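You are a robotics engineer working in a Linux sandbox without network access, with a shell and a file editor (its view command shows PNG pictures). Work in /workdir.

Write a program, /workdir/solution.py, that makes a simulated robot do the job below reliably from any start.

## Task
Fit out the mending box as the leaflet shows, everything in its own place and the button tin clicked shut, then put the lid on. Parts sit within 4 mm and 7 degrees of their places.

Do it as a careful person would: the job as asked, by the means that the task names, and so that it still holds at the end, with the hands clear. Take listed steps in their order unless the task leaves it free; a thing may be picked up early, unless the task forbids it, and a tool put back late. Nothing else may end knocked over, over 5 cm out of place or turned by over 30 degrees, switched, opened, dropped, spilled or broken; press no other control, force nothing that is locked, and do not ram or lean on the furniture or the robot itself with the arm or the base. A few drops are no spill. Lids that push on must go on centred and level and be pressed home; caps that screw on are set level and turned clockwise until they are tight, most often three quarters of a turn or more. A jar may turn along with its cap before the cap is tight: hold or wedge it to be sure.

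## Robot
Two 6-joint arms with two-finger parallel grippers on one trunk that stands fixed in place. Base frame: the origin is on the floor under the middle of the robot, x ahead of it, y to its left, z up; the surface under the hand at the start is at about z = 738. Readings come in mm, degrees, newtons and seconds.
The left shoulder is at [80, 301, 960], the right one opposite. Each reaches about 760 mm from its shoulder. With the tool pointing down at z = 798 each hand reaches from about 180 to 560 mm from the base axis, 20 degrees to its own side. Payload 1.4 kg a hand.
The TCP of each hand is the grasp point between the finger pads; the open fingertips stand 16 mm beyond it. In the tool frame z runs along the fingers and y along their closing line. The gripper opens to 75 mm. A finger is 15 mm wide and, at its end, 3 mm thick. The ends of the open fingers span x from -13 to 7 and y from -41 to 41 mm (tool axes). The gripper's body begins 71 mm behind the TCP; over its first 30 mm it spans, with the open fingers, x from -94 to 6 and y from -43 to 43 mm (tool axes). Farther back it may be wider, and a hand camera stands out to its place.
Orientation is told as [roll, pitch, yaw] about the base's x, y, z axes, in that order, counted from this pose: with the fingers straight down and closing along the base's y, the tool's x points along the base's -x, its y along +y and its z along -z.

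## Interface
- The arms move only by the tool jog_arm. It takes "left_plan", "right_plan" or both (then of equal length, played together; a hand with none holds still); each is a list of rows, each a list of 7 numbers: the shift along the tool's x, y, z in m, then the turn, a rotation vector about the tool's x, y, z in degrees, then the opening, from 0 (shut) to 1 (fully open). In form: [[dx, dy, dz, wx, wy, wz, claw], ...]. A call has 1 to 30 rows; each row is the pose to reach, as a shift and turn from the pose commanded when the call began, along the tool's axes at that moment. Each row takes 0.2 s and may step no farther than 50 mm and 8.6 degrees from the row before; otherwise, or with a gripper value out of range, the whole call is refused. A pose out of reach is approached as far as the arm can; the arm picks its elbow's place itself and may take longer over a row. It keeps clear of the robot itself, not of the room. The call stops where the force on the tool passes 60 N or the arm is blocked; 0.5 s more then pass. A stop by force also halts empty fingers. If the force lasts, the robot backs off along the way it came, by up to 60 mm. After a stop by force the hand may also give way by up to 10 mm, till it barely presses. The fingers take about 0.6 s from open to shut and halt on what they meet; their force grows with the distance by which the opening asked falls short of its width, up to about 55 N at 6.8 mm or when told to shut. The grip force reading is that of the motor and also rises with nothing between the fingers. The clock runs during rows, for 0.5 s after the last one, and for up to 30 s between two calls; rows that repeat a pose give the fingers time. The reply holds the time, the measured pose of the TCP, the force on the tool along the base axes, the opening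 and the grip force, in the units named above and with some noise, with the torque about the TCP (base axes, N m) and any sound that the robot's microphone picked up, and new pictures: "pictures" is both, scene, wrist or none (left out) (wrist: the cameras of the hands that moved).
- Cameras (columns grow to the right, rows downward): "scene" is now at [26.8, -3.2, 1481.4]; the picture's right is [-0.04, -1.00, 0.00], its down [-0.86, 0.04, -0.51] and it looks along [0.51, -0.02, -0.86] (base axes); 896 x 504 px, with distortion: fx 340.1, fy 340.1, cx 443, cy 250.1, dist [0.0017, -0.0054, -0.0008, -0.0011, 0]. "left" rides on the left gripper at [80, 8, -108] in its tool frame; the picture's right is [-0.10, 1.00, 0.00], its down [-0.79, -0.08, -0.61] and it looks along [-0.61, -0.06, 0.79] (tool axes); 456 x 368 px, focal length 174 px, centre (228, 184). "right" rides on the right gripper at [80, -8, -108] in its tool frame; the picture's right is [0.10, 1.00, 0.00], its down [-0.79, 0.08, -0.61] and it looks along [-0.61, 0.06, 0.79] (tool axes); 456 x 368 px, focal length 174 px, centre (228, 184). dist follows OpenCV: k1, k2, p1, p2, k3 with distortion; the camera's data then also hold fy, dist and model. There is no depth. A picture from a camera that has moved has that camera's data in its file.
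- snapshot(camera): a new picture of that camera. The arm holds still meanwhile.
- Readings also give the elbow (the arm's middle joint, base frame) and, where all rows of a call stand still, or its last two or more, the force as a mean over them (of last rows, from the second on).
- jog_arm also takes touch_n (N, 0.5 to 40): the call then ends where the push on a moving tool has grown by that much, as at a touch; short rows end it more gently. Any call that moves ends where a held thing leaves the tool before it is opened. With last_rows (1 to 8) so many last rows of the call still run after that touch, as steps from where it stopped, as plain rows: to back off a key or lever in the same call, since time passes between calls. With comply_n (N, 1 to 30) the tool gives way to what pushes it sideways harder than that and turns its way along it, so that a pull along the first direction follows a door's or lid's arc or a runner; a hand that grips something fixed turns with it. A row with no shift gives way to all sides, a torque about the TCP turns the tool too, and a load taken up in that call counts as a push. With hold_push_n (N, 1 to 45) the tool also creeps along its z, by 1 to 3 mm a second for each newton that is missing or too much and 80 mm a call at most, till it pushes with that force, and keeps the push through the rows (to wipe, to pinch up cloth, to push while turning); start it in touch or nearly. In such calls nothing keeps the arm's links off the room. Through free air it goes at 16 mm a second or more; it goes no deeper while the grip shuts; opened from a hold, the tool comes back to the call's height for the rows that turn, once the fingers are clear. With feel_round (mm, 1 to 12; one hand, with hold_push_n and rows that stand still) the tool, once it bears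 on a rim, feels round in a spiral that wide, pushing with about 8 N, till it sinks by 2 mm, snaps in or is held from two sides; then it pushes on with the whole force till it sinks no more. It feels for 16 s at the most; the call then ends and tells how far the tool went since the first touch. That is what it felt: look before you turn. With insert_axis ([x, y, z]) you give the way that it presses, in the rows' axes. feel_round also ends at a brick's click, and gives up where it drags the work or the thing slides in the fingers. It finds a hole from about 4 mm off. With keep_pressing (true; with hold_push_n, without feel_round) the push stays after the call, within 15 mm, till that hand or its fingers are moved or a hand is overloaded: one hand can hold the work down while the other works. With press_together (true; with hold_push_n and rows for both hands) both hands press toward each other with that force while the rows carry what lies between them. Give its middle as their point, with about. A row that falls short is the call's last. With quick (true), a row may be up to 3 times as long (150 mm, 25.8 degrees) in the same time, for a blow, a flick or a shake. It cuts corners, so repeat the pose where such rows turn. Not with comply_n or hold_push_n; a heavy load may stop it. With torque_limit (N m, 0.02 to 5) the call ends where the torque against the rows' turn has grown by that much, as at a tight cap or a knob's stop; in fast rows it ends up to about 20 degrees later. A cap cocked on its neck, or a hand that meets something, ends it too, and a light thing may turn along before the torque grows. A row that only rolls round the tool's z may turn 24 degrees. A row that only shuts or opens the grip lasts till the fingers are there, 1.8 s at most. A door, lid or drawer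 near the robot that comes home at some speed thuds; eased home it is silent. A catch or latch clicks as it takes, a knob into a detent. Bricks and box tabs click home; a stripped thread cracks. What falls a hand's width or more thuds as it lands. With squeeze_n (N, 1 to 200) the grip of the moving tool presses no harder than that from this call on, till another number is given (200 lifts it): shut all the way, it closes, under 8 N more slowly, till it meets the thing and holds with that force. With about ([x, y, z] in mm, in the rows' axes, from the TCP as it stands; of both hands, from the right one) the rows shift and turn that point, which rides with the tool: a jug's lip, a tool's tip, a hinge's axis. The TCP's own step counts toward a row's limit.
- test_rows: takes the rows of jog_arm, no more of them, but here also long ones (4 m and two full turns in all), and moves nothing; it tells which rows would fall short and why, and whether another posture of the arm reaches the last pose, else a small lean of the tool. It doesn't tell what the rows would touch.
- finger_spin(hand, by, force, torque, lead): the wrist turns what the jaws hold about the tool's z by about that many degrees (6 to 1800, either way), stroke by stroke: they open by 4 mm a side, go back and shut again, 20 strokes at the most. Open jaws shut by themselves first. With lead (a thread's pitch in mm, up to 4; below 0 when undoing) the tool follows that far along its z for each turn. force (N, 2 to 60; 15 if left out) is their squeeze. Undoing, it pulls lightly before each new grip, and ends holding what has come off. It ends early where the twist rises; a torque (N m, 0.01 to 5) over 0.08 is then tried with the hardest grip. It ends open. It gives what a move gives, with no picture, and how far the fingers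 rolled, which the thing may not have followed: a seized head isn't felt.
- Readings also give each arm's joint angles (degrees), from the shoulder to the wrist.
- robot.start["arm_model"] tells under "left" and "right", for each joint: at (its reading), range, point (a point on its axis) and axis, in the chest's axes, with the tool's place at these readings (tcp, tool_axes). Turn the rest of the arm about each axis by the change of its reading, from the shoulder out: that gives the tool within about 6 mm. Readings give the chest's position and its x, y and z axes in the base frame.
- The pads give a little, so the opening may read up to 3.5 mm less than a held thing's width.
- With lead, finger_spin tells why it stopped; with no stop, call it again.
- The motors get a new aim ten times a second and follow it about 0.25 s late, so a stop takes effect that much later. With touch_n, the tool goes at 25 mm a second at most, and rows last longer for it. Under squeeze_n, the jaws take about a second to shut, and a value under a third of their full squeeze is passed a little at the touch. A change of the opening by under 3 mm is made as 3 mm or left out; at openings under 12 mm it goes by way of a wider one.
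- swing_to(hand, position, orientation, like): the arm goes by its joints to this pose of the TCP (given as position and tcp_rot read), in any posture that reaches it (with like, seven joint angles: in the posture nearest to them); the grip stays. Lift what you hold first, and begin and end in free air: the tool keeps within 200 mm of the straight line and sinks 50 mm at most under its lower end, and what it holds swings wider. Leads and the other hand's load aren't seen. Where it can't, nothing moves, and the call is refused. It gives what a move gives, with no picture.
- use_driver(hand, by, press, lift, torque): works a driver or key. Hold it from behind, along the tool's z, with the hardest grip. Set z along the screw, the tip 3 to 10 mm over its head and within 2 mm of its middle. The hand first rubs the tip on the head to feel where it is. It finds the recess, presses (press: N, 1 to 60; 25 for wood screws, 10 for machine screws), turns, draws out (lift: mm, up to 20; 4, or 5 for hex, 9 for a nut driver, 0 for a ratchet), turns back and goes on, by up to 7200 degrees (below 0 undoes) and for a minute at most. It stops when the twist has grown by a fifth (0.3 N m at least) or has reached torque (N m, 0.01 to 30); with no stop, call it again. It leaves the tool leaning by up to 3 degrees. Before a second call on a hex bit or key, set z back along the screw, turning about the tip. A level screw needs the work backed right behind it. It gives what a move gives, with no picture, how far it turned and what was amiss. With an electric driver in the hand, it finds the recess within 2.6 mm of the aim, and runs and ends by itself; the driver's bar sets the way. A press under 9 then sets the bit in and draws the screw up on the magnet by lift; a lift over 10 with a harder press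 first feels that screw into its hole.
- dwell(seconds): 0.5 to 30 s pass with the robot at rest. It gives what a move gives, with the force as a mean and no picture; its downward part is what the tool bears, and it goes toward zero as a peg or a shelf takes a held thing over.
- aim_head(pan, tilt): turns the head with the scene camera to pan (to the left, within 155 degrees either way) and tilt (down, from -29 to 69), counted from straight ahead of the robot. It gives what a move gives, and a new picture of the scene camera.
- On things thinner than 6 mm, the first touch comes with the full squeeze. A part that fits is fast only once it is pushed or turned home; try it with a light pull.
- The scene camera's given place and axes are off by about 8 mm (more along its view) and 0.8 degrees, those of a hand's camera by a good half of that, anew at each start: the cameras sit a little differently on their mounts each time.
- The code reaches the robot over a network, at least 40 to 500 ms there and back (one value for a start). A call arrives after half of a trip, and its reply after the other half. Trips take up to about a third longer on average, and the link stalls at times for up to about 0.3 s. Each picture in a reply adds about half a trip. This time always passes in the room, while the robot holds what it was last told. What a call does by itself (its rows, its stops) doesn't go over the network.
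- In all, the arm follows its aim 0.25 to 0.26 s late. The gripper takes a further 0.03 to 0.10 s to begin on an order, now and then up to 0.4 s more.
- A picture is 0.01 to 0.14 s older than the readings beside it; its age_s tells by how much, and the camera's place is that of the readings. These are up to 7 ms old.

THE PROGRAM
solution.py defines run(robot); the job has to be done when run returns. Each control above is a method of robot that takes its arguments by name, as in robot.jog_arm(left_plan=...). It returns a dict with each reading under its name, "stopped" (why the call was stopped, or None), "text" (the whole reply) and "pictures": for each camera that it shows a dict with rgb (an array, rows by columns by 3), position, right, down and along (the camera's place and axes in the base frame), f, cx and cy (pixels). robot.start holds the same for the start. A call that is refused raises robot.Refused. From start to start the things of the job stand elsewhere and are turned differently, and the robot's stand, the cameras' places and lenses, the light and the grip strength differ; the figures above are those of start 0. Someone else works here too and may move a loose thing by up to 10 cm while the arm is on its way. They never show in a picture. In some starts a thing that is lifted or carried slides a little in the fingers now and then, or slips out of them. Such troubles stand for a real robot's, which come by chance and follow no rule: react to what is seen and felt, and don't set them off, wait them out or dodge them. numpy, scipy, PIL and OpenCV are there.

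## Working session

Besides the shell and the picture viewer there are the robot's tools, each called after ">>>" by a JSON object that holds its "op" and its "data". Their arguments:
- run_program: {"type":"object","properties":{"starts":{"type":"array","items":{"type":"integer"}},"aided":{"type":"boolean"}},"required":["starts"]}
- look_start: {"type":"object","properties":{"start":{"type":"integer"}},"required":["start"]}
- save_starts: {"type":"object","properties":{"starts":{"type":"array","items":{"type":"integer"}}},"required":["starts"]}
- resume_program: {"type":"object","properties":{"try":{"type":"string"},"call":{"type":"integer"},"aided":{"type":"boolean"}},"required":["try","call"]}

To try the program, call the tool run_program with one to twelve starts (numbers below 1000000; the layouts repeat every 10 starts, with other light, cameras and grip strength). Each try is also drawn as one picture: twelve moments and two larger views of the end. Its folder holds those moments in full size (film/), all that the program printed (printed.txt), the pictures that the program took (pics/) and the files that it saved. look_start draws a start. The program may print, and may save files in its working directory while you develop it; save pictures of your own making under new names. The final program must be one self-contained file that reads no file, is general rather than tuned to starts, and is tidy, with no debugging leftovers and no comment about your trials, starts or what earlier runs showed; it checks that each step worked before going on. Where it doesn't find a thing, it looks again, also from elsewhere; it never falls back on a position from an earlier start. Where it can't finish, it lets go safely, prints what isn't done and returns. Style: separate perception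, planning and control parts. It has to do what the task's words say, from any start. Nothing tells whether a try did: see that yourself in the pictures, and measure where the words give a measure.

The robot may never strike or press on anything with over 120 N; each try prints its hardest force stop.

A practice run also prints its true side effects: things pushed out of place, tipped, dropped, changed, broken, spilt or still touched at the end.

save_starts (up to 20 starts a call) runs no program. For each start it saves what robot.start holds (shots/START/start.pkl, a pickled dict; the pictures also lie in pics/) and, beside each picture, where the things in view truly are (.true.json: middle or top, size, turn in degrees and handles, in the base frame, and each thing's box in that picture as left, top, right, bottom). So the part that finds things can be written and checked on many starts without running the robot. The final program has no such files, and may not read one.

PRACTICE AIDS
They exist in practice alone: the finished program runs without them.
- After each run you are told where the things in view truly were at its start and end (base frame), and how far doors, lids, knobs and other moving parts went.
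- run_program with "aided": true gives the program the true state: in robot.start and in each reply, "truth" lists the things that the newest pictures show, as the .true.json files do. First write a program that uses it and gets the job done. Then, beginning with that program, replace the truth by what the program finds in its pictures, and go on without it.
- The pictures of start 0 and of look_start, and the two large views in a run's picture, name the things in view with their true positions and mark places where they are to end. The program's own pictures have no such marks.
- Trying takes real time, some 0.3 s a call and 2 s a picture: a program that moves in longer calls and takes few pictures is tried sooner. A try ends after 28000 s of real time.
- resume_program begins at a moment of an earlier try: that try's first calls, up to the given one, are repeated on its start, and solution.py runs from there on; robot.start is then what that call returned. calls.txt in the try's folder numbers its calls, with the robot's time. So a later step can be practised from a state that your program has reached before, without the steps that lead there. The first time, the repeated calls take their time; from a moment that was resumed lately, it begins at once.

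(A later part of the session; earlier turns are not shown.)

```bash
cd /workdir && cat src/a_geometry.py src/b_models.py
```

```text
"""Fits out the mending box as its leaflet shows and puts the lid on.

The file has five parts: geometry, models of the things, perception, planning and control.
Lengths are in mm and angles in degrees; poses are 4 x 4 matrices in the base frame.
"""
import contextlib
import copy
import functools
import itertools

import cv2
import numpy as np
from scipy import ndimage
from scipy.spatial import ConvexHull
from scipy.spatial.transform import Rotation

# ======================================================================================
# Geometry
# ======================================================================================

UP = np.array([0.0, 0.0, 1.0])
SIDES = ("left", "right")


def unit(v):
    v = np.asarray(v, float)
    return v / np.maximum(np.linalg.norm(v, axis=-1, keepdims=True), 1e-12)


def length(v):
    return float(np.linalg.norm(v))


def pose(shift=(0, 0, 0), turn=(0, 0, 0)):
    """The pose with this origin, turned by this rotation vector."""
    T = np.eye(4)
    T[:3, :3] = cv2.Rodrigues(np.radians(np.asarray(turn, float)))[0]
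    T[:3, 3] = shift
    return T


def spin(angle):
    return pose(turn=(0, 0, angle))


def inverse(T):
    out = np.eye(4)
    out[:3, :3] = T[:3, :3].T
    out[:3, 3] = -T[:3, 3] @ T[:3, :3]
    return out


def carry(T, points):
    return np.asarray(points, float) @ T[:3, :3].T + T[:3, 3]


def carry_all(poses, points):
    """The points as carried by each of an array of poses."""
    return points @ poses[:, :3, :3].transpose(0, 2, 1) + poses[:, None, :3, 3]


def moved(T, shift=(0, 0, 0), turn=(0, 0, 0), about=None):
    """T turned about a point (its own origin by default) and shifted, along the outer axes."""
    about = T[:3, 3] if about is None else np.asarray(about, float)
    M = pose(turn=turn)
    M[:3, 3] = about - M[:3, :3] @ about + shift
    return M @ T


def raised(T, height):
    return moved(T, UP * height)


def difference(A, B):
    """The shift and turn, along the outer axes, that take pose B to pose A."""
    turn = Rotation.from_matrix(A[:3, :3] @ B[:3, :3].T).as_rotvec(degrees=True)
    return np.r_[A[:3, 3] - B[:3, 3], turn]


def between(A, B, share):
    step = difference(B, A) * share
    return moved(A, step[:3], step[3:])


def heading(v):
    return float(np.degrees(np.arctan2(v[1], v[0])))


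def angle_between(a, b):
    return float(np.degrees(np.arccos(np.clip(unit(a) @ unit(b), -1, 1))))


def ring(count):
    angles = np.arange(count) * 2 * np.pi / count
    return np.c_[np.cos(angles), np.sin(angles), np.zeros(count)]


class Hull:
    """A convex solid given by its corners."""

    def __init__(self, corners, paint):
        self.corners, self.paint = np.asarray(corners, float), paint
        self.middle = (self.corners.min(0) + self.corners.max(0)) / 2
        self.reach = np.linalg.norm(self.corners - self.middle, axis=1).max()
        hull = ConvexHull(self.corners)
        planes = hull.equations[np.unique(hull.equations.round(4), axis=0, return_index=True)[1]]
        self.normals, self.offsets = planes[:, :3], planes[:, 3]
        creases = {tuple(sorted(np.delete(face, k))) for i, face in enumerate(hull.simplices) for k in range(3)
                   if hull.equations[i, :3] @ hull.equations[hull.neighbors[i, k], :3] < 0.999}
        points, tangents = [], []
        for a, b in self.corners[sorted(creases)]:
            count = int(np.clip(length(b - a) / 4.7, 1, 24))
            points.append(a + np.outer((np.arange(count) + 0.5) / count, b - a))
            tangents.append(np.tile(unit(b - a), (count, 1)))
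        self.points, self.tangents = np.vstack(points), np.vstack(tangents)

    def edges(self, eye):
        return self.points, self.tangents

    def hit(self, eye, rays):
        """Distance along each ray to the surface (inf for a miss) and the normal there."""
        slope = self.normals @ rays.T
        t = -(self.normals @ eye + self.offsets)[:, None] / np.where(slope == 0, 1e-12, slope)
        entries = np.where(slope < 0, t, -np.inf)
        entry = entries.max(0)
        inside = (entry > 0) & (entry < np.where(slope >= 0, t, np.inf).min(0))
        return np.where(inside, entry, np.inf), self.normals[entries.argmax(0)]

    def distance(self, points):
        return (points @ self.normals.T + self.offsets).max(-1)


def block(xs, ys, zs, paint):
    return Hull(list(itertools.product(xs, ys, zs)), paint)


class Round:
    """An upright cylinder or cone, with a bore if wanted."""

    def __init__(self, zs, radii, paint, bore=0.0, at=(0, 0)):
        self.zs, self.radii = np.asarray(zs, float), np.broadcast_to(radii, 2).astype(float)
        self.paint, self.bore, self.foot = paint, bore, np.array([*at, 0.0])
        self.flare = np.diff(self.radii)[0] / np.diff(self.zs)[0]
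        self.middle = self.foot + UP * self.zs.mean()
        self.reach = np.hypot(self.radii.max(), np.diff(self.zs)[0] / 2)
        circles = list(zip(self.zs, self.radii)) + [(z, bore) for z in self.zs if bore]
        spokes = [ring(int(np.clip(r * 1.57, 8, 28))) for _, r in circles]
        self.points = np.vstack([self.foot + UP * z + r * s for (z, r), s in zip(circles, spokes)])
        self.corners, self.tangents = self.points, np.cross(UP, np.vstack(spokes))

    def radius(self, z):
        return self.radii[0] + self.flare * (z - self.zs[0])

    def edges(self, eye):
        """Its circles and the two lines of its outline as seen from the eye."""
        eye = eye - self.foot
        grazing = self.radius(eye[2]) / max(np.hypot(*eye[:2]), 1e-6)
        if abs(grazing) >= 1:
            return self.points, self.tangents
        count = int(np.clip(np.diff(self.zs)[0] / 3.7, 1, 10))
        z = self.zs[0] + np.diff(self.zs)[0] * (np.arange(count) + 0.5) / count
        points, tangents = [self.points], [self.tangents]
        for angle in np.arctan2(eye[1], eye[0]) + np.array([-1, 1]) * np.arccos(grazing):
            spoke = np.array([np.cos(angle), np.sin(angle), 0])
            points.append(self.foot + np.outer(z, UP) + np.outer(self.radius(z), spoke))
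            tangents.append(np.tile(unit(UP + self.flare * spoke), (count, 1)))
        return np.vstack(points), np.vstack(tangents)

    def hit(self, eye, rays):
        eye = eye - self.foot
        dx, dy, dz = rays.T
        a, b, c = dx * dx + dy * dy, eye[0] * dx + eye[1] * dy, eye[0] ** 2 + eye[1] ** 2
        r0, grow = self.radius(eye[2]), self.flare * dz
        with np.errstate(invalid="ignore", divide="ignore"):
            qa, qb = a - grow * grow, b - r0 * grow
            walls = [(-qb - np.sqrt(qb * qb - qa * (c - r0 * r0))) / qa]
            if self.bore:
                walls.append((-b + np.sqrt(b * b - a * (c - self.bore ** 2))) / a)
            end = int(eye[2] > self.zs.mean())
            t = (self.zs[end] - eye[2]) / dz
            square = (a * t + 2 * b) * t + c
            hits = [np.where((t > 0) & (square <= self.radii[end] ** 2) & (square >= self.bore ** 2), t, np.inf)]
            for t in walls:
                z = eye[2] + t * dz
                hits.append(np.where((t > 0) & (z >= self.zs[0]) & (z <= self.zs[1]), t, np.inf))
        face, t = np.argmin(hits, 0), np.min(hits, 0)
        out = unit((eye + np.minimum(t, 1e5)[:, None] * rays) * [1, 1, 0])
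        normal = np.where(face[:, None] == 2, -out, (out - self.flare * UP) / np.hypot(1, self.flare))
        normal[face == 0] = UP * (2 * end - 1)
        return t, normal

    def distance(self, points):
        points = points - self.foot
        r, z = np.hypot(points[..., 0], points[..., 1]), points[..., 2]
        side = (r - self.radius(np.clip(z, *self.zs))) / np.hypot(1, self.flare)
        if self.bore:
            side = np.maximum(side, self.bore - r)
        return np.maximum(side, np.maximum(self.zs[0] - z, z - self.zs[1]))


class Dome:
    """What lies above a height of an upright ellipsoid of revolution whose middle is at z."""

    def __init__(self, low, z, radius, height, paint):
        self.middle, self.radii, self.reach = UP * z, np.array([radius, radius, height]), max(radius, height)
        self.cut, self.paint = (low - z) / height, paint
        latitudes = np.linspace(np.arcsin(self.cut), 1.4, 5)
        self.corners = self.middle + self.radii * np.vstack([ring(12) * np.cos(a) + UP * np.sin(a) for a in latitudes])

    def edges(self, eye):
        """Its outline as seen from the eye."""
        eye = (eye - self.middle) / self.radii
        across, square = unit(np.cross(eye, (1e-3, 0, 1))), max(eye @ eye, 1)
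        spokes = ring(32)[:, :2] @ [across, np.cross(unit(eye), across)]
        points = eye / square + spokes * np.sqrt(1 - 1 / square)
        above = points[:, 2] > self.cut
        return self.middle + self.radii * points[above], unit(self.radii * np.cross(eye, spokes[above]))

    def hit(self, eye, rays):
        eye, rays = (eye - self.middle) / self.radii, rays / self.radii
        a, b = (rays * rays).sum(1), rays @ eye
        square = b * b - a * (eye @ eye - 1)
        t = (-b - np.sqrt(square.clip(0))) / a
        points = eye + t[:, None] * rays
        return np.where((square > 0) & (t > 0) & (points[:, 2] > self.cut), t, np.inf), unit(points / self.radii)

    def distance(self, points):
        scaled = (points - self.middle) / self.radii
        outside = (np.linalg.norm(scaled, axis=-1) - 1) / np.linalg.norm(unit(scaled) / self.radii, axis=-1).clip(1 / self.reach)
        return np.maximum(outside, (self.cut - scaled[..., 2]) * self.radii[2])


class Body:
    """Solids that move as one: they are given at nominal size, and scale sizes them."""

    def __init__(self, name, solids, T=None, scale=1.0, paint=None):
        self.name, self.solids, self.T, self.scale, self.paint = name, solids, T, scale, paint or solids[0].paint
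        self.corners = np.vstack([s.corners for s in solids])
        self.middle = (self.corners.min(0) + self.corners.max(0)) / 2
        self.reach = np.linalg.norm(self.corners - self.middle, axis=1).max() + 0.5
        self.bounds = np.array([(s.corners.min(0), s.corners.max(0)) for s in solids])

    def at(self, T):
        other = copy.copy(self)
        other.T = T
        return other

    @property
    def centre(self):
        return self.outward(self.middle)

    @property
    def foot(self):
        return self.outward(self.corners)[:, 2].min()

    def samples(self):
        """Some points spread through the body."""
        return self.outward(self.middle + 0.7 * (self.corners[::max(len(self.corners) // 25, 1)] - self.middle))

    def outward(self, points):
        return carry(self.T, np.asarray(points, float) * self.scale)

    def inward(self, points):
        return (points - self.T[:3, 3]) @ self.T[:3, :3] / self.scale

    def edges(self, eye):
        eye = self.inward(eye)
        points, tangents = zip(*(s.edges(eye) for s in self.solids if s.paint not in MOTLEY))
        return np.vstack(points), np.vstack(tangents)

    def distance(self, points, limit):
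        """Distance from each point to the body, or the limit if that is less."""
        out, corners = np.full(len(points), float(limit)), self.outward(self.corners)
        near = within(points, corners.min(0) - limit, corners.max(0) + limit)
        if len(near):
            local = np.asfortranarray(self.inward(points[near]))
            for solid, (low, high) in zip(self.solids, self.bounds):
                some = within(local, low - limit, high + limit)
                if len(some):
                    out[near[some]] = np.minimum(out[near[some]], solid.distance(local[some]) * self.scale)
        return out


def within(points, low, high):
    """Indices of the points between two corners."""
    some = np.flatnonzero((points[:, 0] > low[0]) & (points[:, 0] < high[0]) & (points[:, 2] < high[2]))
    y = points[some, 1]
    return some[(y > low[1]) & (y < high[1]) & (points[some, 2] > low[2])]


def rays_toward(thing, eye, rays):
    """Indices of the rays that pass through the thing's bounding sphere."""
    to = thing.middle - eye
    square = to @ to - thing.reach ** 2
    return np.flatnonzero(rays @ to > np.sqrt(square)) if square > 0 else np.arange(len(rays))


def shade(paint, normals, rays):
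    """The colour of a surface under light from above; metal is bright where it mirrors what is above."""
    if paint in METALS:
        light = np.clip(0.6 + rays[:, 2] - 2 * (rays * normals).sum(1) * normals[:, 2], 0.33, 1)
    else:
        light = 0.52 + 0.48 * np.maximum(normals[:, 2], -0.4)
    return np.maximum(light[:, None] * np.add(PAINT[paint], 18) - 18, 6)


def trace(bodies, eye, rays):
    """What each ray from the eye meets: its distance, its expected colour and the body's index."""
    depth, owner = np.full(len(rays), np.inf), np.full(len(rays), -1)
    colour = np.tile(np.float32(PAINT["table"]), (len(rays), 1))
    for index, body in enumerate(bodies):
        local_eye, local_rays = body.inward(eye), rays @ body.T[:3, :3]
        towards = rays_toward(body, local_eye, local_rays)
        local_rays = local_rays[towards]
        for solid in body.solids if len(towards) else ():
            some = rays_toward(solid, local_eye, local_rays)
            if len(some):
                t, normal = solid.hit(local_eye, local_rays[some])
                first = t * body.scale < depth[towards[some]]
                which = towards[some[first]]
                depth[which], owner[which] = t[first] * body.scale, index
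                colour[which] = shade(solid.paint, normal[first] @ body.T[:3, :3].T, rays[which])
    return depth, colour, owner


def unhidden(points, eye, bodies, slack):
    """Which of the points lie no more than the slack behind the bodies, as seen from the eye."""
    return trace(bodies, eye, unit(points - eye))[0] > np.linalg.norm(points - eye, axis=1) - slack


def clearance(points, bodies, limit):
    """Distance from each of an array of points to the nearest of the bodies, or the limit if that is less."""
    flat = np.asfortranarray(points.reshape(-1, 3))
    low, high, nearest = flat.min(0) - limit, flat.max(0) + limit, np.full(len(flat), float(limit))
    for body in bodies:
        if length(np.clip(body.centre, low, high) - body.centre) < body.reach * body.scale:
            nearest = np.minimum(nearest, body.distance(flat, limit))
    return nearest.reshape(points.shape[:-1])


# ======================================================================================
# Models of the robot and of the things, the things at nominal size
# ======================================================================================

PAINT = {
    "table": (109, 124, 106), "tray": (70, 74, 78), "lining": (160, 146, 120), "walnut": (130, 84, 48),
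    "beech": (195, 155, 100), "ply": (215, 188, 138), "oak": (130, 94, 58), "hole": (34, 22, 12), "hand": (55, 54, 52),
    "white": (200, 195, 185), "yellow": (205, 165, 35), "red": (160, 38, 34), "green": (42, 106, 48), "blue": (44, 76, 155),
    "black": (38, 38, 36), "purple": (104, 58, 135), "cap": (240, 236, 224), "gold": (185, 145, 55), "silver": (210, 208, 205),
< truncated lines 350-376 >
..., z = tools[..., :3, 0], tools[..., :3, 2]
    wrist = tools[..., :3, 3] - tools[..., :3, :3] @ WRIST_TO_TCP - SHOULDERS[side]
    out = unit(wrist * [1, 1, 0])
    pitch = np.arctan2((z * out).sum(-1), z[..., 2]) % (2 * np.pi)
    far, high = (wrist * out).sum(-1) - 20 - 73.9 * np.sin(pitch), wrist[..., 2] - 73.9 * np.cos(pitch)
    upper, fore = 264.0, np.hypot(60, 245)
    bend = np.arccos(np.clip((far ** 2 + high ** 2 - upper ** 2 - fore ** 2) / (2 * upper * fore), -1, 1))
    shoulder = np.arctan2(far, high) - np.arctan2(fore * np.sin(bend), upper + fore * np.cos(bend))
    elbow = bend + np.arctan2(60, 245)
    level = out * np.cos(pitch)[..., None] - UP * np.sin(pitch)[..., None]
    return np.degrees(np.stack([np.arctan2(out[..., 1], out[..., 0]), shoulder, elbow, pitch - shoulder - elbow,
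                                np.arcsin(np.clip((z * np.cross(out, UP)).sum(-1), -1, 1)),
                                np.arctan2((np.cross(level, x) * z).sum(-1), (level * x).sum(-1))], -1))


def reachable(side, tool):
    """The tool pose itself, or else a near one that the joints allow."""
    joints = joints_for(side, tool)
    allowed = np.clip(joints, *JOINT_LIMITS)
    return tool if (joints == allowed).all() else joint_frames(side, allowed)[-1]


# Sections through a finger, from its tip: z, the x of its back and its thickness. Its front is straight.
FINGER = ((15, -4.3, 2.3), (3, -15.5, 4.1), (-14, -25.8, 7.5), (-42, -49.7, 19.4), (-54, -92, 24.3), (-65, -92, 25.2))
FINGER_FRONT = 6.5


def finger_solids(opening):
    return [Hull([(x, sign * (opening / 2 + y), z) for z, back, thick in pair for x in (back, FINGER_FRONT)
                  for y in (0, thick)], "hand") for sign in (-1, 1) for pair in zip(FINGER, FINGER[1:])]


def palm_solids(opening):
    half = max(opening / 2 + 26, 44)
    return [block((-94, 6), (-half, half), (-74, -62), "hand"), block((-94, 0), (-44, 44), (-100, -74), "hand"),
            Round((-170, -100), 30, "hand", at=(-44, 0))]


@functools.lru_cache(maxsize=None)
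def hand_body(opening):
    return Body("hand", finger_solids(opening) + palm_solids(opening))


CAMERA = block((75, 99), (-20, 20), (-130, -106), "hand")


@functools.lru_cache(maxsize=None)
def hand_points(opening):
    """Points all over a hand and its camera, the closest together at the fingertips."""
    heights, backs, thicknesses = np.transpose(FINGER[::-1])
    points = []
    for z, count in ((15, 3), (9, 4), (3, 4), (-5, 5), (-14, 5), (-23, 5), (-32, 5), (-42, 5), (-54, 7)):
        xs = np.linspace(np.interp(z, heights, backs), FINGER_FRONT, count)
        section = [(x, np.interp(z, heights, thicknesses)) for x in xs] + [(x, 0) for x in xs[[0, -1]] if z < 0]
        points += [(x, sign * (opening / 2 + y), z) for x, y in section for sign in (-1, 1)]
    plate, palm, wrist = palm_solids(opening)
    points += itertools.product(np.linspace(-94, 6, 5), np.linspace(-1, 1, 5) * plate.corners[:, 1].max(), [-62])
    return np.vstack([points, palm.corners, wrist.corners[::7], CAMERA.corners])


LIMBS = [Body("limb", [Round((-30, size + 30), radius, "hand")]) for size, radius in ((264, 45), (252, 42), (74, 38))]
LIMBS.append(Body("limb", [CAMERA, block((0, 75), (-15, 15), (-135, -95), "hand")]))


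def limb_bodies(side, tool):
    """The upper arm, forearm, wrist and camera for a pose of the tool."""
    frames = joint_frames(side, joints_for(side, tool))
    return [limb.at(T) for limb, T in zip(LIMBS, (frames[1], frames[2] @ pose(turn=(0, -13.8, 0)), frames[3], tool))]


# The box's frame: x to the right as the leaflet draws it, y to the back, z up from the table.
FLOOR, SHOULDER, LIP = 10.0, 45.7, 52.4
SPINDLES = dict(zip(("white", "yellow", "red", "green", "blue", "black"), ((x, 53) for x in (-111, -69, -21, 21, 69, 111))))
SOCKETS = {"green": (-20, -3), "purple": (20, -3)}
PEGS = {"gold": (-110, -3), "silver": (-70, -3)}
TIN_RING, CUSHION_RING, MUSHROOM_SOCKET, TAPE_FRAME = (0, -52), (-90, -52), (90, -11), (90, -58)
LONG_SLOT, SHORT_SLOTS = 20, (-45, 45)
TRAY_FLOOR, LEAFLET_WIDTH = 6.0, 430.0
ROUND = 48


def frame_solids(inner, outer, zs, paint, at=(0, 0)):
    """Four walls round a rectangle, given by its inner and outer half sizes."""
    x, y = at
    return [wall for s in (-1, 1) for wall in (
        block((x + s * inner[0], x + s * outer[0]), (y - outer[1], y + outer[1]), zs, paint),
        block((x - outer[0], x + outer[0]), (y + s * inner[1], y + s * outer[1]), zs, paint))]


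def box_solids():
    solids = [block((-135, 135), (-85, 85), (0, FLOOR), "lining")]
    solids += frame_solids((135, 85), (145, 95), (0, SHOULDER), "walnut")
    solids += frame_solids((135, 85), (137.8, 87.6), (SHOULDER, LIP), "walnut")
    solids += frame_solids((26.3, 10.6), (30.3, 14.6), (FLOOR, 21.5), "beech", TAPE_FRAME)
    for end, rib in itertools.product((-1, 1), (np.array([3.9, 6.2]), np.array([-3.9, -6.2]))):
        solids.append(block((end * 135, end * 129.3), LONG_SLOT + rib, (FLOOR, 51.6), "walnut"))
        solids += [block(x + rib, (end * 85, end * 79.3), (FLOOR, 51.6), "walnut") for x in SHORT_SLOTS]
    for colour, at in SPINDLES.items():
        solids += [Round((FLOOR, FLOOR + 0.3), 10.6, colour, at=at), Round((FLOOR, 42.8), 3, "beech", at=at)]
    for colour, at in zip(("gold", "grey"), PEGS.values()):
        solids += [Round((FLOOR, FLOOR + 0.3), 11.8, colour, at=at), Round((FLOOR, 56), 5.4, "beech", at=at)]
    solids += [Round((FLOOR, 27), 11.8, colour, 8.9, at) for colour, at in SOCKETS.items()]
    return solids + [Round((FLOOR, 29.5), 12.9, "beech", 10.7, MUSHROOM_SOCKET),
                     Round((FLOOR, 18), 26.9, "beech", 23.4, TIN_RING), Round((FLOOR, 18), 29.2, "beech", 25.8, CUSHION_RING)]


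def lid_solids():
    return (frame_solids((128.8, 78), (145, 95), (37, 40.2), "walnut") + frame_solids((140, 90), (145, 95), (0, 37), "walnut")
            + [block((-128.8, 128.8), (-10.4, 10.4), (37, 40.2), "walnut"), block((-35, 35), (-6.7, 6.7), (40.2, 64), "beech")])


def divider_solids(half, notches, notched, whole):
    """A divider that is notched between two heights and whole between two others."""
    ends = np.reshape([-half, *(x + side for x in notches for side in (-3, 3)), half], (-1, 2))
    return [block((-half, half), (-2.1, 2.1), whole, "ply")] + [block(xs, (-2.1, 2.1), notched, "ply") for xs in ends]


def tray_solids(half):
    inner = np.subtract(half, 3)
    return [block(*np.outer(inner, (-1, 1)), (0, TRAY_FLOOR), "tray")] + frame_solids(inner, half, (0, 12.5), "tray")


def notions_tray_solids():
    stands = [Round((TRAY_FLOOR, 17.4), radius, "oak", radius - 2.4, (-36.6, y)) for y, radius in ((97.5, 12.2), (30, 13.2), (-37.4, 12.2))]
    return tray_solids((159, 139)) + stands + [Round((TRAY_FLOOR, 34.5), 5.5, "beech", at=(-113, y)) for y in (30, -104.7)]


def basket_solids():
    corners = np.array([(x, y, 0) for x in (-1, 1) for y in (-1, 1)])
    tub = Hull(np.vstack([corners * (174, 114, 0), corners * (183, 123, 0) + UP * 85]), "basket")
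    return [tub] + frame_solids((177, 117), (185, 125), (84, 87), "cap")


def heap_solids(outline):
    out = unit(outline - outline.mean(0))
    return [Hull(np.vstack([outline - 20 * out, outline + UP * 110]), "basket")]


def leaflet_solids():
    tent = [(x, y, z) for x, z in ((0, 0), (0.365, 0.63), (0.3, 0)) for y in (-0.5, 0.5)]
    return [Hull(np.multiply(tent, LEAFLET_WIDTH), "paper")]


def lathe(profile, paint):
    return [Round((low[0], high[0]), (low[1], high[1]), paint) for low, high in zip(profile, profile[1:])]


class Thing(Body):
    """A body that stands on the table.

    rests are the tilts about its x at which it stays put, the usual one first. It looks the same in
    so many turns about its z, and upside down if it is reversible.
    """

    def __init__(self, name, solids, scale=1.0, paint=None, rests=(0,), turns=1, reversible=False):
        super().__init__(name, solids, None, scale, paint)
        self.rests, self.turns, self.reversible = [pose(turn=(tilt, 0, 0)) for tilt in rests], turns, reversible
        self.flip = moved(np.eye(4), turn=(180, 0, 0), about=self.middle * scale)
        self.symmetries = np.array([way @ spin(360 * k / turns) for way in (np.eye(4), self.flip)[:1 + reversible] for k in range(turns)])
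        self.grain = float(np.clip(np.ptp(self.corners, axis=0).min() / 10, self.reach / 55, 10).clip(1.3))
        self.certainty = 0.0

    def standing(self, T, place):
        """The pose, turned like T, in which it stands on a place."""
        body = self.at(T)
        return moved(T, np.subtract(place, [*body.centre[:2], body.foot]))

    def likest(self, T, other):
        """Of the poses that look like T, the one turned most like another."""
        poses = T @ self.symmetries
        return poses[np.einsum("nij,ij->n", poses[:, :3, :3], other[:3, :3]).argmax()]

    def gap(self, T, other):
        """How far its middle is shifted, and how far it is turned, between two poses."""
        turn = difference(self.likest(T, other), other)[3:]
        turn = np.cross(turn, other[:3, 2]) if self.turns == ROUND else turn
        return length(self.at(T).centre - self.at(other).centre), length(turn)

    def ways_to_rest(self, step):
        """Its different resting orientations, at most so many degrees apart."""
        ways = []
        for rest, angle in itertools.product(self.rests, np.linspace(0, 360, 4 * int(np.ceil(90 / step)), endpoint=False)):
            T = spin(angle) @ rest
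            if not ways or np.einsum("nij,mij->nm", (T @ self.symmetries)[:, :3, :3], np.array(ways)[:, :3, :3]).max() < 1 + 2 * np.cos(np.radians(step / 2)):
                ways.append(T)
        return ways


class Part(Thing):
    """A thing that belongs in the box.

    seat is its pose in the box and mouth the height above that at which it enters its holder.
    Each pinch is a point to grip it at, the direction in which the fingers close and its width there.
    notch is the x of a notch that makes its ends differ. A lid is pushed on, and may have to click.
    What swivels can turn any way in the fingers.
    """

    def __init__(self, name, solids, scale, seat, mouth, pinches, squeeze=22, notch=None, lid=False, clicks=False, swivels=False, **looks):
        super().__init__(name, solids, scale, **looks)
        self.notch, self.lid, self.clicks, self.swivels = notch, lid, clicks, swivels
        self.last_seen, self.origin, self.examined, self.letdowns = None, None, [], []
        self.seat, self.mouth, self.squeeze = moved(seat, seat[:3, 3] * (scale - 1)), mouth * scale, squeeze
        self.pinches = [(np.multiply(point, scale), np.array(closing, float), width * scale) for point, closing, width in pinches]
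        self.seated, self.failures, self.trouble = False, 0, "its turn did not come"

    def forget(self):
        self.last_seen = self.last_seen if self.T is None else self.centre
        self.T, self.certainty, self.seated = None, 0.0, False


def round_part(name, solids, scale, place, mouth, heights, width, long=0, level=FLOOR, **more):
    """A part that is pinched across at some heights, or end to end if it is told how long it is."""
    pinches = [((0, 0, height), (0, 1, 0), width) for height in heights] + [((0, 0, long / 2), UP, long)] * (long > 0)
    return Part(name, solids, scale, pose((*place, level)), mouth, pinches, turns=ROUND, **more)


def divider(name, solids, scale, seat, offsets, **more):
    pinches = [((x, 0, 30), (0, 1, 0), 4) for x in offsets]
    return Part(name, solids, scale, seat, LIP - FLOOR, pinches, squeeze=55, **more)


def reel(colour, scale):
    solids = [Round((4.3, 47.7), 12.2, colour), Round((0, 4.3), 12.9, "beech", 4.4), Round((47.7, 52), 12.9, "beech", 4.4),
              Round((0.3, 51.7), 4.4, "hole")]
    return round_part(colour + " reel", solids, scale, SPINDLES[colour], 35, (43, 34, 26), 26, 52, rests=(0, 90), reversible=True, squeeze=40)


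def needle_case(colour, scale):
    solids = [Round((0, 45.6), 7.6, colour)] + lathe([(45.6, 8.2), (59.2, 8.2), (63, 6.3)], "cap")
    return round_part(colour + " needle case", solids, scale, SOCKETS[colour], 17, (50, 40, 30), 16, 63, rests=(0, 90))


def thimble(metal, scale):
    solids = [Round((0, 1.6), 9.8, metal, 7.45), Round((0.3, 1.6), 7.45, "dull " + metal)] + lathe([(1.6, 9.4), (20.1, 7.7), (22, 4.5)], metal)
    return round_part(metal + " thimble", solids, scale, PEGS[metal], 20, (10, 13), 18.5, 22, level=38.8, rests=(0, 94, 180), squeeze=16)


def tape_measure(scale):
    rim = carry(spin(7.5), ring(24))
    rim *= 25.5 / (np.abs(rim) ** 3.5).sum(1, keepdims=True) ** (1 / 3.5)
    solids = [Hull(np.vstack([rim - UP * 9.1, rim + UP * 9.1]), "pink"), Round((-9.3, 9.3), 11.1, "cap")]
    pinches = [((0, 11, 0), (0, 0, 1), 18), ((0, 4, 0), (1, 0, 0), 50), ((0, 0, 2), (1, 0, 0), 50)]
    return Part("tape measure", solids, scale, pose((*TAPE_FRAME, FLOOR + 25.2), (90, 0, 0)), 11.5, pinches,
                rests=(90, 0), turns=4, reversible=True, squeeze=18)


def leaflet_steps(scale):
    """The parts, step by step as the leaflet has them put in."""
    tin = [Round((0, 43.8), 22.5, "tin", 19.4), Round((1, 45.5), 19.4, "buttons")]
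    cushion = [Dome(17.3, 27.2, 26.25, 26.7, "crimson"), Round((0, 17.3), 25.2, "beech")]
    mushroom = [Dome(47.1, 47.1, 21.1, 16, "orange"), Round((42.6, 47.1), (20.6, 21.1), "orange"), Round((0, 42.6), 9.1, "beech")]
    return [
        [divider("long divider", divider_solids(134.3, SHORT_SLOTS, (21, 42), (0, 21)), scale,
                 pose((0, LONG_SLOT, FLOOR)), (0, 22, 70, 100), turns=2)],
        [divider(f"short divider {k + 1}", divider_solids(84.3, [LONG_SLOT], (0, 21), (21, 42)), scale,
                 pose((x, 0, FLOOR), (0, 0, 90)), (-8, -35, 46, -60, 62), notch=LONG_SLOT)
         for k, x in enumerate(SHORT_SLOTS)],
        [reel(colour, scale) for colour in SPINDLES],
        [needle_case(colour, scale) for colour in SOCKETS] + [thimble(metal, scale) for metal in PEGS],
        [round_part("button tin", tin, scale, TIN_RING, 8, (34, 38), 44.5, rests=(0, 90), squeeze=16),
         round_part("pin cushion", cushion, scale, CUSHION_RING, 8, (27, 30), 52, rests=(0, 90), squeeze=16)],
        [round_part("tin lid", lathe([(0, 26.15), (11.2, 26), (12.6, 23)], "silver"), scale, TIN_RING, 11, (6, 8), 52,
                    level=FLOOR + 37, squeeze=16, lid=True, clicks=True)],
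        [round_part("darning mushroom", mushroom, scale, MUSHROOM_SOCKET, 19.5, (47,), 42, rests=(0, 75), squeeze=40, swivels=True), tape_measure(scale)],
        [Part("box lid", lid_solids(), scale, pose((0, 0, SHOULDER)), LIP - SHOULDER,
              [((x, 0, 57), (0, 1, 0), 13.4) for x in (0, 12, 22)], squeeze=55, lid=True, turns=2)],
    ]


PLATFORM = Body("platform", [block((-300, 152), (-400, 400), (840, 894), "hand"), Round((894, 1250), 25, "hand")], np.eye(4))
```

```bash
cd /workdir && sed -n 10,42p src/b_models.py; cat src/c_vision.py src/c_vision2.py
```

```text
    "white": (200, 195, 185), "yellow": (205, 165, 35), "red": (160, 38, 34), "green": (42, 106, 48), "blue": (44, 76, 155),
    "black": (38, 38, 36), "purple": (104, 58, 135), "cap": (240, 236, 224), "gold": (185, 145, 55), "silver": (210, 208, 205),
    "grey": (125, 123, 120), "crimson": (168, 50, 52), "orange": (222, 98, 44), "pink": (222, 132, 165), "tin": (50, 105, 145),
    "buttons": (135, 125, 100), "paper": (215, 210, 203), "basket": (150, 145, 130), "dull gold": (92, 52, 16),
    "dull silver": (90, 88, 86),
}
METALS, MOTLEY = ("gold", "silver"), ("buttons",)

# The six joints that move, each counted about its own axis.
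SHOULDERS = {"left": np.array([60.0, 300.0, 960.0]), "right": np.array([60.0, -300.0, 960.0])}
OUTWARD = {"left": 1, "right": -1}
JOINT_OFFSETS = ((0, 0, 0), (20, 0, 0), (0, 0, 264), (-60, 0, 245), (0, 0, 73.9), (0, 0, 0))
JOINT_AXES = np.eye(3)[[2, 1, 1, 1, 0, 2]]
JOINT_LIMITS = np.array([[-120, -80, 19, -86, -84, -116], [120, 116, 168, 86, 84, 116]])
WRIST_TO_TCP = np.array([44.0, 0.0, 166.4])
FULL_OPENING = 75.0


def joint_frames(side, joints):
    """The frame of each joint and, last, that of the tool."""
    frames = [pose(SHOULDERS[side])]
    for offset, axis, angle in zip(JOINT_OFFSETS, JOINT_AXES, joints):
        frames.append(frames[-1] @ pose(offset, axis * angle))
    return frames[1:] + [frames[-1] @ pose(WRIST_TO_TCP)]


def joints_for(side, tools):
    """Joint angles for a tool pose or an array of them; out of reach the elbow comes out straight."""
    x, z = tools[..., :3, 0], tools[..., :3, 2]
    wrist = tools[..., :3, 3] - tools[..., :3, :3] @ WRIST_TO_TCP - SHOULDERS[side]
    out = unit(wrist * [1, 1, 0])
    pitch = np.arctan2((z * out).sum(-1), z[..., 2]) % (2 * np.pi)
    far, high = (wrist * out).sum(-1) - 20 - 73.9 * np.sin(pitch), wrist[..., 2] - 73.9 * np.cos(pitch)


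# ======================================================================================
# Perception
# ======================================================================================

class View:
    """A picture with a pinhole camera; told is the camera's pose as given, T as estimated."""

    def __init__(self, picture, camera=None, reply=None):
        self.camera, self.reply, self.hands, self.spotter, self.registered = camera, reply, [], None, False
        self.f, self.centre = picture["f"], np.array([picture["cx"], picture["cy"]]) - 0.5
        self.rgb = np.asarray(picture["rgb"], np.float32)
        if picture.get("dist") is not None:
            K = np.array([[self.f, 0, self.centre[0]], [0, self.f, self.centre[1]], [0, 0, 1]])
            real = K.copy()
            real[1, 1] = picture.get("fy", self.f)
            maps = cv2.initUndistortRectifyMap(real, np.asarray(picture["dist"], float), None, K,
                                               self.rgb.shape[1::-1], cv2.CV_32FC1)
            self.rgb = np.clip(cv2.remap(self.rgb, *maps, cv2.INTER_CUBIC, borderMode=cv2.BORDER_REPLICATE), 0, 255)
        self.size = np.array(self.rgb.shape[1::-1])
        self.told = np.eye(4)
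        self.told[:3, :3] = Rotation.from_matrix(np.c_[picture["right"], picture["down"], picture["along"]]).as_matrix()
        self.told[:3, 3] = picture["position"]
        self.T = self.told.copy()

    @property
    def eye(self):
        return self.T[:3, 3]

    def project(self, points):
        local = (points - self.eye) @ self.T[:3, :3]
        return local[..., :2] / np.maximum(local[..., 2:], 1e-3) * self.f + self.centre

    def rays(self, pixels):
        flat = (np.asarray(pixels, float) - self.centre) / self.f
        return unit(np.concatenate([flat, np.ones_like(flat[..., :1])], -1)) @ self.T[:3, :3].T

    def on_level(self, pixels, z):
        rays = self.rays(pixels)
        return self.eye + rays * ((z - self.eye[2]) / np.minimum(rays[..., 2:], -1e-3))

    def shows(self, pixels, margin=0):
        return ((pixels > margin) & (pixels < self.size - 1 - margin)).all(-1)

    def sees(self, points, bodies, slack):
        """Which of the points are in the picture and not hidden by the bodies."""
        return self.shows(self.project(points), 5) & unhidden(points, self.eye, bodies, slack)

    def sample(self, pixels, image=None):
        """Interpolated values of the picture, or of a map of its size, at a 2-D array of pixels."""
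        return cv2.remap(self.rgb if image is None else image, np.float32(pixels), None, cv2.INTER_LINEAR,
                         borderMode=cv2.BORDER_REPLICATE)


class Outline:
    """The visible edges of a body in a view, each with the colours expected across it."""

    ACROSS = np.arange(-3.25, 3.3, 0.5)

    def __init__(self, view, body, others):
        self.view, self.body = view, body
        scene = [body] + [b for b in others if b.name != body.name]
        points, tangents = body.edges(view.eye)
        world = body.outward(points)
        keep = np.flatnonzero(view.shows(view.project(world), 4))
        offset = world[keep] - view.eye
        distance = np.linalg.norm(offset, axis=1)
        keep = keep[trace(scene, view.eye, offset / distance[:, None])[0] > distance - 0.3]
        pixels = view.project(world[keep])
        along = unit(view.project(body.outward(points[keep] + 0.1 * tangents[keep])) - pixels)
        normals = along[:, ::-1] * [1, -1]
        rays = view.rays(pixels[:, None] + self.ACROSS[:, None] * normals[:, None])
        colours = trace(scene, view.eye, rays.reshape(-1, 3))[1].reshape(-1, len(self.ACROSS), 3)
        steps = np.diff(colours, axis=1)
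        clear = np.linalg.norm(steps[:, steps.shape[1] // 2], axis=1) > 22
        self.points, self.pixels, self.normals = points[keep][clear], pixels[clear], normals[clear]
        self.index = keep[clear]
        self.flanks = tint(colours[clear][:, [3, -4]])
        self.plain = np.linalg.norm(steps[clear][:, [3, 4, 5, 7, 8, 9]], axis=-1).sum(1) < 20
        self.steps = ndimage.gaussian_filter1d(steps[clear], 1.7, axis=1, mode="constant")

    def __len__(self):
        return len(self.points)

    def match(self, span):
        """Scores how well the picture agrees with each edge at shifts up to span pixels across it.

        Either the colours change across the edge as expected, or there is a step between the expected hues in any light.
        """
        self.shifts = np.arange(-2 * span, 2 * span + 1) / 2
        across = np.arange(-3.25 - span, 3.3 + span, 0.5)
        line = self.pixels[:, None] + across[:, None] * self.normals[:, None]
        along = (self.normals[:, ::-1] * [1, -1])[:, None]
        colours = sum(self.view.sample(line + k * along) for k in (-0.8, 0, 0.8)) / 3
        count = self.steps.shape[1]
        window, peak = np.float32(np.exp(-0.5 * ((np.arange(count) - count // 2) / [[4.0], [1.7]]) ** 2))
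        slides = np.lib.stride_tricks.sliding_window_view(np.diff(colours, axis=1), count, axis=1)
        common = np.einsum("nsck,nkc->ns", slides, self.steps * window[:, None])
        power = np.einsum("nsck,k->ns", slides * slides, window) + 40
        expected = (self.steps ** 2).sum(2) @ window[:, None]
        step = np.linalg.norm(slides @ (peak * window), axis=-1) / np.sqrt(peak ** 2 @ window * power)
        tints = tint(colours)
        gaps = np.stack([tints[:, k:k + len(self.shifts)] for k in (3, count - 3)], 2) - self.flanks[:, None]
        alike = np.exp(-0.5 * (gaps ** 2).sum(2) @ np.square([0.4, 0.4, 0.15])) * self.plain[:, None]
        self.scores = np.maximum(common / np.sqrt(expected * (power + 0.08 * expected)), step * alike)

    def offsets(self):
        """How far each edge has moved across itself since the outline was taken."""
        return ((self.view.project(self.body.outward(self.points)) - self.pixels) * self.normals).sum(1)

    def best(self, near, spread):
        """Each edge's most likely shift, given that it lies about so near to a guess, and its score."""
        s = self.scores
        peaks = np.where((s[:, 1:-1] >= s[:, :-2]) & (s[:, 1:-1] > s[:, 2:]), s[:, 1:-1], 0)
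        k = (peaks ** 3 / (1 + ((self.shifts[1:-1] - near[:, None]) / spread) ** 2)).argmax(1) + 1
        rows = np.arange(len(s))
        a, b, c = s[rows, k - 1], s[rows, k], s[rows, k + 1]
        return self.shifts[k] + np.clip(0.25 * (c - a) / np.maximum(2 * b - a - c, 1e-6), -0.5, 0.5), peaks[rows, k - 1]

    def confirmed(self):
        """Which of the edges the picture shows where the body now puts them."""
        now = self.offsets()
        shift, score = self.best(now, 0.7)
        return (score > 0.5) & (np.abs(shift - now) < 1)


def agreement(outlines, doubt):
    """The share of the edges that are confirmed, reckoned as if there were so many more that are not."""
    return float(sum(outline.confirmed().sum() for outline in outlines) / (sum(map(len, outlines)) + doubt))


def fit(arrange, count, sights, spans=(5, 2), extra=None):
    """Fits models to pictures.

    arrange(x) places cameras and bodies by count numbers that are a priori standard normal.
    sights() gives (view, body, other bodies) for all that is to be compared. extra(), if given,
    returns further residuals in units of their uncertainty. Returns x, its covariance and the outlines.
    """
    x, covariance, outlines = np.zeros(count), np.eye(count), []
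    for span in spans:
        arrange(x)
        outlines = [o for o in (Outline(*sight) for sight in sights()) if len(o) >= 6]
        if not outlines:
            break

        def readings(values):
            arrange(values)
            return np.concatenate([o.offsets() for o in outlines] + [extra() if extra else []])

        for outline in outlines:
            outline.match(span)
        base = readings(x)
        J = np.array([readings(x + 1e-3 * e) - base for e in np.eye(count)]).T / 1e-3
        ends = np.cumsum([len(o) for o in outlines])
        step = np.zeros(count)
        for spread in np.geomspace(span * 0.8, 0.45, 9):
            now = base + J @ step
            wanted, weights = np.zeros(len(base)), np.ones(len(base))
            for outline, end in zip(outlines, ends):
                rows = slice(end - len(outline), end)
                wanted[rows], score = outline.best(now[rows], spread)
                trust = np.clip((score - 0.3) / 0.5, 0, 1) ** 2 / (1 + ((wanted[rows] - now[rows]) / spread / 1.5) ** 2) ** 2
                weights[rows] = trust / (spread ** 2 * (1 + len(outline) / 150))
            covariance = np.linalg.inv(J.T @ (J * weights[:, None]) + np.eye(count))
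            step = covariance @ (J.T @ (weights * (wanted - base)) - x)
        x = x + step
    arrange(x)
    return x, covariance, outlines


def search(arrange, trials, sight):
    """Of many trial values for arrange, the one whose edges fall best on those of the picture."""
    arrange(np.zeros(trials.shape[1]))
    outline = Outline(*sight)
    view, body = outline.view, outline.body
    if len(outline) < 6:
        return np.zeros(trials.shape[1])
    some = np.linspace(0, len(outline) - 1, min(len(outline), 400)).astype(int)
    drift = []
    for e in np.eye(trials.shape[1]):
        arrange(1e-3 * e)
        drift.append((view.project(body.outward(outline.points[some])) - outline.pixels[some]) / 1e-3)
    smooth = cv2.GaussianBlur(view.rgb, (0, 0), 1.2)
    slopes = [cv2.Sobel(smooth, -1, *order, scale=1 / 8) for order in ((1, 0), (0, 1))]
    strength = np.sqrt((slopes[0] ** 2 + slopes[1] ** 2).sum(2, keepdims=True) + 60)
    expected = unit(outline.steps[some, 5:8].sum(1))
    scores = []
    for batch in np.array_split(trials, 1 + len(trials) // 1000):
        pixels = outline.pixels[some] + np.tensordot(batch, drift, 1)
        scores.append(sum(np.einsum("tnc,nc->t", view.sample(pixels, slopes[k] / strength) * view.shows(pixels)[..., None],
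                                    expected * outline.normals[some, k, None]) for k in (0, 1)))
    best = trials[np.concatenate(scores).argmax()]
    arrange(best)
    return best


def grid(*ranges):
    """All combinations of steps within each (reach, step) to either side of zero."""
    axes = [np.arange(-int(reach / step), int(reach / step) + 1) * step for reach, step in ranges]
    return np.stack(np.meshgrid(*axes, indexing="ij"), -1).reshape(-1, len(axes)).astype(float)


UNLIKE = 2.3
CELL = 4.0
MAP = np.stack(np.meshgrid(np.arange(40, 960, CELL), np.arange(-900, 1000, CELL), [0.0]), -1)[:, :, 0]
REACHES = np.array([np.linalg.norm((MAP - SHOULDERS[side])[..., :2], axis=-1) for side in SIDES])


def chroma(rgb):
    """Two numbers for the hue and depth of a colour, and the logarithm of its brightness."""
    total = rgb.sum(-1, keepdims=True) + 45
    return np.concatenate([rgb @ np.float32([[0.71, 0.41], [-0.71, 0.41], [0, -0.82]]) / total, np.log(total)], -1)


def tint(rgb):
    """A colour in units of how much the look of one paint varies."""
    c = chroma(rgb)
    depth = np.linalg.norm(c[..., :2], axis=-1, keepdims=True) + 1e-6
    return np.concatenate([2.8 * c[..., :2] * np.arcsinh(depth / 0.1) / depth, 2.2 * c[..., 2:]], -1)


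def unlike(gap):
    return np.minimum(np.log1p((gap * gap).sum(-1)), UNLIKE)


def unlike_paint(seen, expected):
    """How badly a tint fits an expected one; it may well be darker, for lying in a shadow."""
    gap = seen - expected
    gap[..., 2] = np.maximum(gap[..., 2], 0.6 * gap[..., 2])
    return unlike(gap)


def pixel_grid(width, height):
    return np.stack(np.meshgrid(np.arange(width), np.arange(height)), -1)


def blurred(image, sigma):
    return cv2.GaussianBlur(np.float32(image), (0, 0), sigma)


def commonest(hues, usual):
    """The most frequent of the hues that are not far from the usual one."""
    weights = np.exp(-0.5 * ((hues - usual) ** 2).sum(1) / 0.028 ** 2)
    counts = np.histogram2d(*(hues - usual).T, 81, [(-0.1, 0.1)] * 2, weights=weights)[0]
    return usual + (np.array(np.unravel_index(blurred(counts, 3).argmax(), counts.shape)) - 40) * 0.2 / 81


def expanse(hues, hue):
    """Where a picture has one hue, which may drift slowly across it."""
    gaps, drift = blurred(hues - hue, 1.4), 0
    for _ in range(3):
        alike = np.linalg.norm(gaps - drift, axis=-1) < 0.0115
        drift = blurred(gaps * alike[..., None], 20) / (blurred(alike, 20)[..., None] + 0.05)
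    return alike


def room_within(area):
    """How far each cell of an area of the map lies from its border."""
    return np.minimum(cv2.distanceTransform(np.uint8(area), cv2.DIST_L2, 5), 1e4) * CELL


def grown(area, distance):
    return room_within(~area) <= distance if distance > 0 else room_within(area) > -distance


def pieces(area, gap=0):
    """The cells of each connected piece of an area, the largest first."""
    labels, count = ndimage.label(grown(area, gap) if gap else area)
    return sorted((MAP[area & (labels == k + 1)] for k in range(count)), key=len, reverse=True)


def corners_of(cells):
    """The corners of the convex outline of some cells, anticlockwise."""
    corners = cv2.approxPolyDP(cv2.convexHull(np.float32(cells[:, :2])), CELL, True)[:, 0]
    return np.c_[corners, np.zeros(len(corners))]


def best_rectangle(values, seed):
    """The cells of the rectangle round a point over which the values of the map's cells add up to the most."""
    def span(steps, weights):
        sums, zero = np.cumsum(np.bincount(steps.ravel() - steps.min(), weights.ravel())), -steps.min()
        return (steps > sums[:zero].argmin() - zero) & (steps <= sums[zero:].argmax())

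    def at_angle(angle):
        xs, ys, _ = np.moveaxis(np.int32(((MAP - seed) @ spin(angle)[:3, :3] / CELL).round()), -1, 0)
        wide = span(ys, values * span(xs, values))
        return wide & span(xs, values * wide)

    return max(map(at_angle, np.arange(-45, 45, 0.75)), key=lambda cells: values[cells].sum())


def covered(outlines):
    """The cells of the map that lie within any of some convex outlines."""
    cells = np.zeros(MAP.shape[:2], np.uint8)
    for corners in outlines:
        cv2.fillConvexPoly(cells, cv2.convexHull(np.int32(((corners - MAP[0, 0])[:, :2] / CELL).round())), 1)
    return cells > 0


def round_about(places, radius):
    return covered(place + radius * ring(16) for place in places)


def footprints(bodies):
    return covered(body.outward(body.corners) for body in bodies)


class Spotter:
    """Finds things in one view by their colours, where the backdrop does not explain the picture."""

    def __init__(self, view, backdrop, level, top):
        self.view, self.backdrop = view, backdrop
        shape = view.rgb.shape[:2]
        _, expected, owner = trace(backdrop, view.eye, view.rays(pixel_grid(*view.size)).reshape(-1, 3))
        grounds = np.array([body.solids[0].paint for body in backdrop] + ["table"])[owner].reshape(shape)
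        colours = chroma(blurred(view.rgb, 0.7))
        strange, light, cover = np.full(shape, UNLIKE), np.zeros(shape), np.full(shape, 1e-3)
        spots = view.on_level(pixel_grid(*view.size), level)[..., :2]
        over_top = view.sample((spots - MAP[0, 0, :2]) / CELL, np.float32(top)) > 0.5
        misfits, hues = {paint: np.full(shape, np.inf) for paint in ("table", "tray")}, {"table": 1.0}
        self.clear, self.vivid = grounds != "hand", np.linalg.norm(colours[..., :2], axis=-1) > 0.2
        for paint in misfits:
            usual, samples = chroma(np.float32(PAINT[paint])), colours[(grounds == paint) & over_top][::7]
            if len(samples) < 50:
                continue
            hues[paint] = commonest(samples[:, :2], usual[:2])
            off = (colours[..., :2] - hues[paint]) / 0.02
            bright = colours[..., 2] > np.median(samples[:, 2]) + 0.33
            misfits[paint] = (off * off).sum(-1) + 2 * bright
            bare = (grounds == paint) & (misfits[paint] < 2)
            for _ in range(2):
                weight, total = blurred(bare, 10) + 1e-4, blurred(bare * (colours[..., 2] - usual[2]), 10)
                brighter = colours[..., 2] - usual[2] - total / weight
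                bare &= np.abs(brighter) < 0.3
            light, cover = light + total, cover + weight
            gap = np.dstack([off, np.maximum(brighter, 0) / 0.14, np.minimum(brighter, 0) / 0.55])
            strange = np.minimum(strange, np.where(weight > 0.01, unlike(gap), UNLIKE))
        if view.camera == "scene":
            self.bare = self.clear & expanse(colours[..., :2], hues["table"])
            self.like_tray = misfits["tray"] < np.minimum(misfits["table"], 2)
        light = np.clip(blurred(light, 12) / blurred(cover, 12), -0.8, 0.4)
        self.lit = np.float32(view.rgb * np.exp(-0.8 * light)[..., None])
        built = np.where(np.isin(grounds, ("table", "tray")), UNLIKE, unlike_paint(tint(self.lit), tint(expected).reshape(*shape, 3)))
        built[np.isin(grounds, ("paper", "basket")) | (grounds == "table") & ~over_top] = 1.0
        built[~self.clear] = 0
        self.strange = np.float32(np.minimum(strange, ndimage.minimum_filter(built, 3)))

    def mapped(self, image, level):
        pixels = self.view.project(MAP + UP * level)
        return (self.view.sample(pixels, np.float32(image)) > 0.5) & self.view.shows(pixels)

    def places(self, body, level, others, area, count):
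        """Where within an area of the table's map the body's colours gather most."""
        view = self.view
        points = MAP + UP * level
        pixels = view.project(points)
        strange = self.strange.copy()
        for other in others:
            corners = view.project(other.outward(other.corners))
            if np.abs(corners).max() < 5000:
                cv2.fillConvexPoly(strange, cv2.convexHull(np.int32(corners.round())), 0)
        seen = tint(view.sample(pixels, self.lit))
        shades = tint(np.outer((1, 0.7, 0.45), PAINT[body.paint]))
        gain = view.sample(pixels, strange) - 0.4 - np.min([unlike(seen - shade) for shade in shades], 0)
        gain = np.maximum(gain, 0) * view.shows(pixels) * grown(area, 30)
        width = 0.4 * body.reach / CELL
        gain = (blurred(gain, width) - 0.8 * blurred(gain, 2.2 * width)) * area
        places, least = [], 0.1 * max(gain.max(), 0.02)
        while len(places) < count and gain.max() > least:
            places.append(points[np.unravel_index(gain.argmax(), gain.shape)])
            gain[np.linalg.norm(points - places[-1], axis=-1) < max(0.85 * body.reach, 20)] = 0
        return places


class Patch:
    """A small square of a view around a place, in which poses of a thing are compared with the picture."""

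    def __init__(self, spotter, thing, place, others, leeway):
        self.view, self.thing, self.place = view, _, _ = spotter.view, thing, place
        distance, along = length(place - view.eye), unit(place - view.eye)
        self.grain = max(thing.grain, 0.6 * distance / view.f)
        self.width, self.slide = 2 * int(thing.reach * thing.scale * 1.1 / self.grain) + 7, int(leeway / self.grain)
        right = unit(np.cross(along, view.T[:3, 1]))
        self.axes = np.array([right, np.cross(along, right)]) * self.grain
        size = self.width + 2 * self.slide
        points = place + (pixel_grid(size, size) - size // 2) @ self.axes
        pixels, rays = view.project(points), unit(points - view.eye)
        self.seen = tint(view.sample(pixels, spotter.lit))
        depth, colour, owner = (a.reshape(size, size, *a.shape[1:]) for a in trace(others + spotter.backdrop, view.eye, rays.reshape(-1, 3)))
        explained = np.where((owner >= 0) & (owner < len(others)), 0.7 * unlike_paint(self.seen, tint(colour)), UNLIKE)
        self.strange = np.minimum(view.sample(pixels, spotter.strange), ndimage.minimum_filter(explained, 3))
        self.open = (depth > distance - 0.6 * thing.reach) & view.shows(pixels)
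        self.rays = rays[self.slide:size - self.slide, self.slide:size - self.slide].reshape(-1, 3)
        self.gains = {}

    def gain(self, key, colour):
        """How much better than the backdrop this colour explains each pixel, for each slide."""
        if key not in self.gains:
            gain = np.float32((self.strange - 0.3 - unlike_paint(self.seen, tint(colour))) * self.open)
            self.gains[key] = np.lib.stride_tricks.sliding_window_view(gain, (2 * self.slide + 1,) * 2)
        return self.gains[key]

    def centred(self, T, point):
        """The pose shifted on its level until the thing's middle is seen at a point."""
        middle = self.thing.at(T).centre
        return moved(T, self.view.on_level(self.view.project(point), middle[2]) - middle) if self.slide else T

    def match(self, T):
        """Slides the thing to where it explains most; gives the area explained, the area in view and the pose."""
        T = self.centred(T, self.place)
        _, colour, owner = trace([self.thing.at(T)], self.view.eye, self.rays)
        gap, nearest = ndimage.distance_transform_edt(owner.reshape(-1, self.width) < 0, return_indices=True)
        rows, columns = np.nonzero(gap <= 3)
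        colour = colour.reshape(-1, self.width, 3)[tuple(nearest[:, rows, columns])]
        keys, firsts, groups = np.unique(np.round(np.log(colour) * 5) @ [1, 64, 4096], return_index=True, return_inverse=True)
        inside, beside, total = gap[rows, columns] == 0, gap[rows, columns] > 1, np.zeros((2 * self.slide + 1,) * 2)
        for group, (key, first) in enumerate(zip(keys, firsts)):
            gain, own, rim = self.gain(key, colour[first]), inside & (groups == group), beside & (groups == group)
            total += gain[rows[own], columns[own]].sum(0) - 0.8 * np.maximum(gain[rows[rim], columns[rim]], 0).sum(0)
        down, across = np.unravel_index(total.argmax(), total.shape)
        in_view = self.open[rows[inside] + down, columns[inside] + across].sum()
        T = self.centred(T, self.place + (np.array([across, down]) - self.slide) @ self.axes)
        return total.max() / (UNLIKE - 0.3) * self.grain ** 2, in_view * self.grain ** 2, T
```

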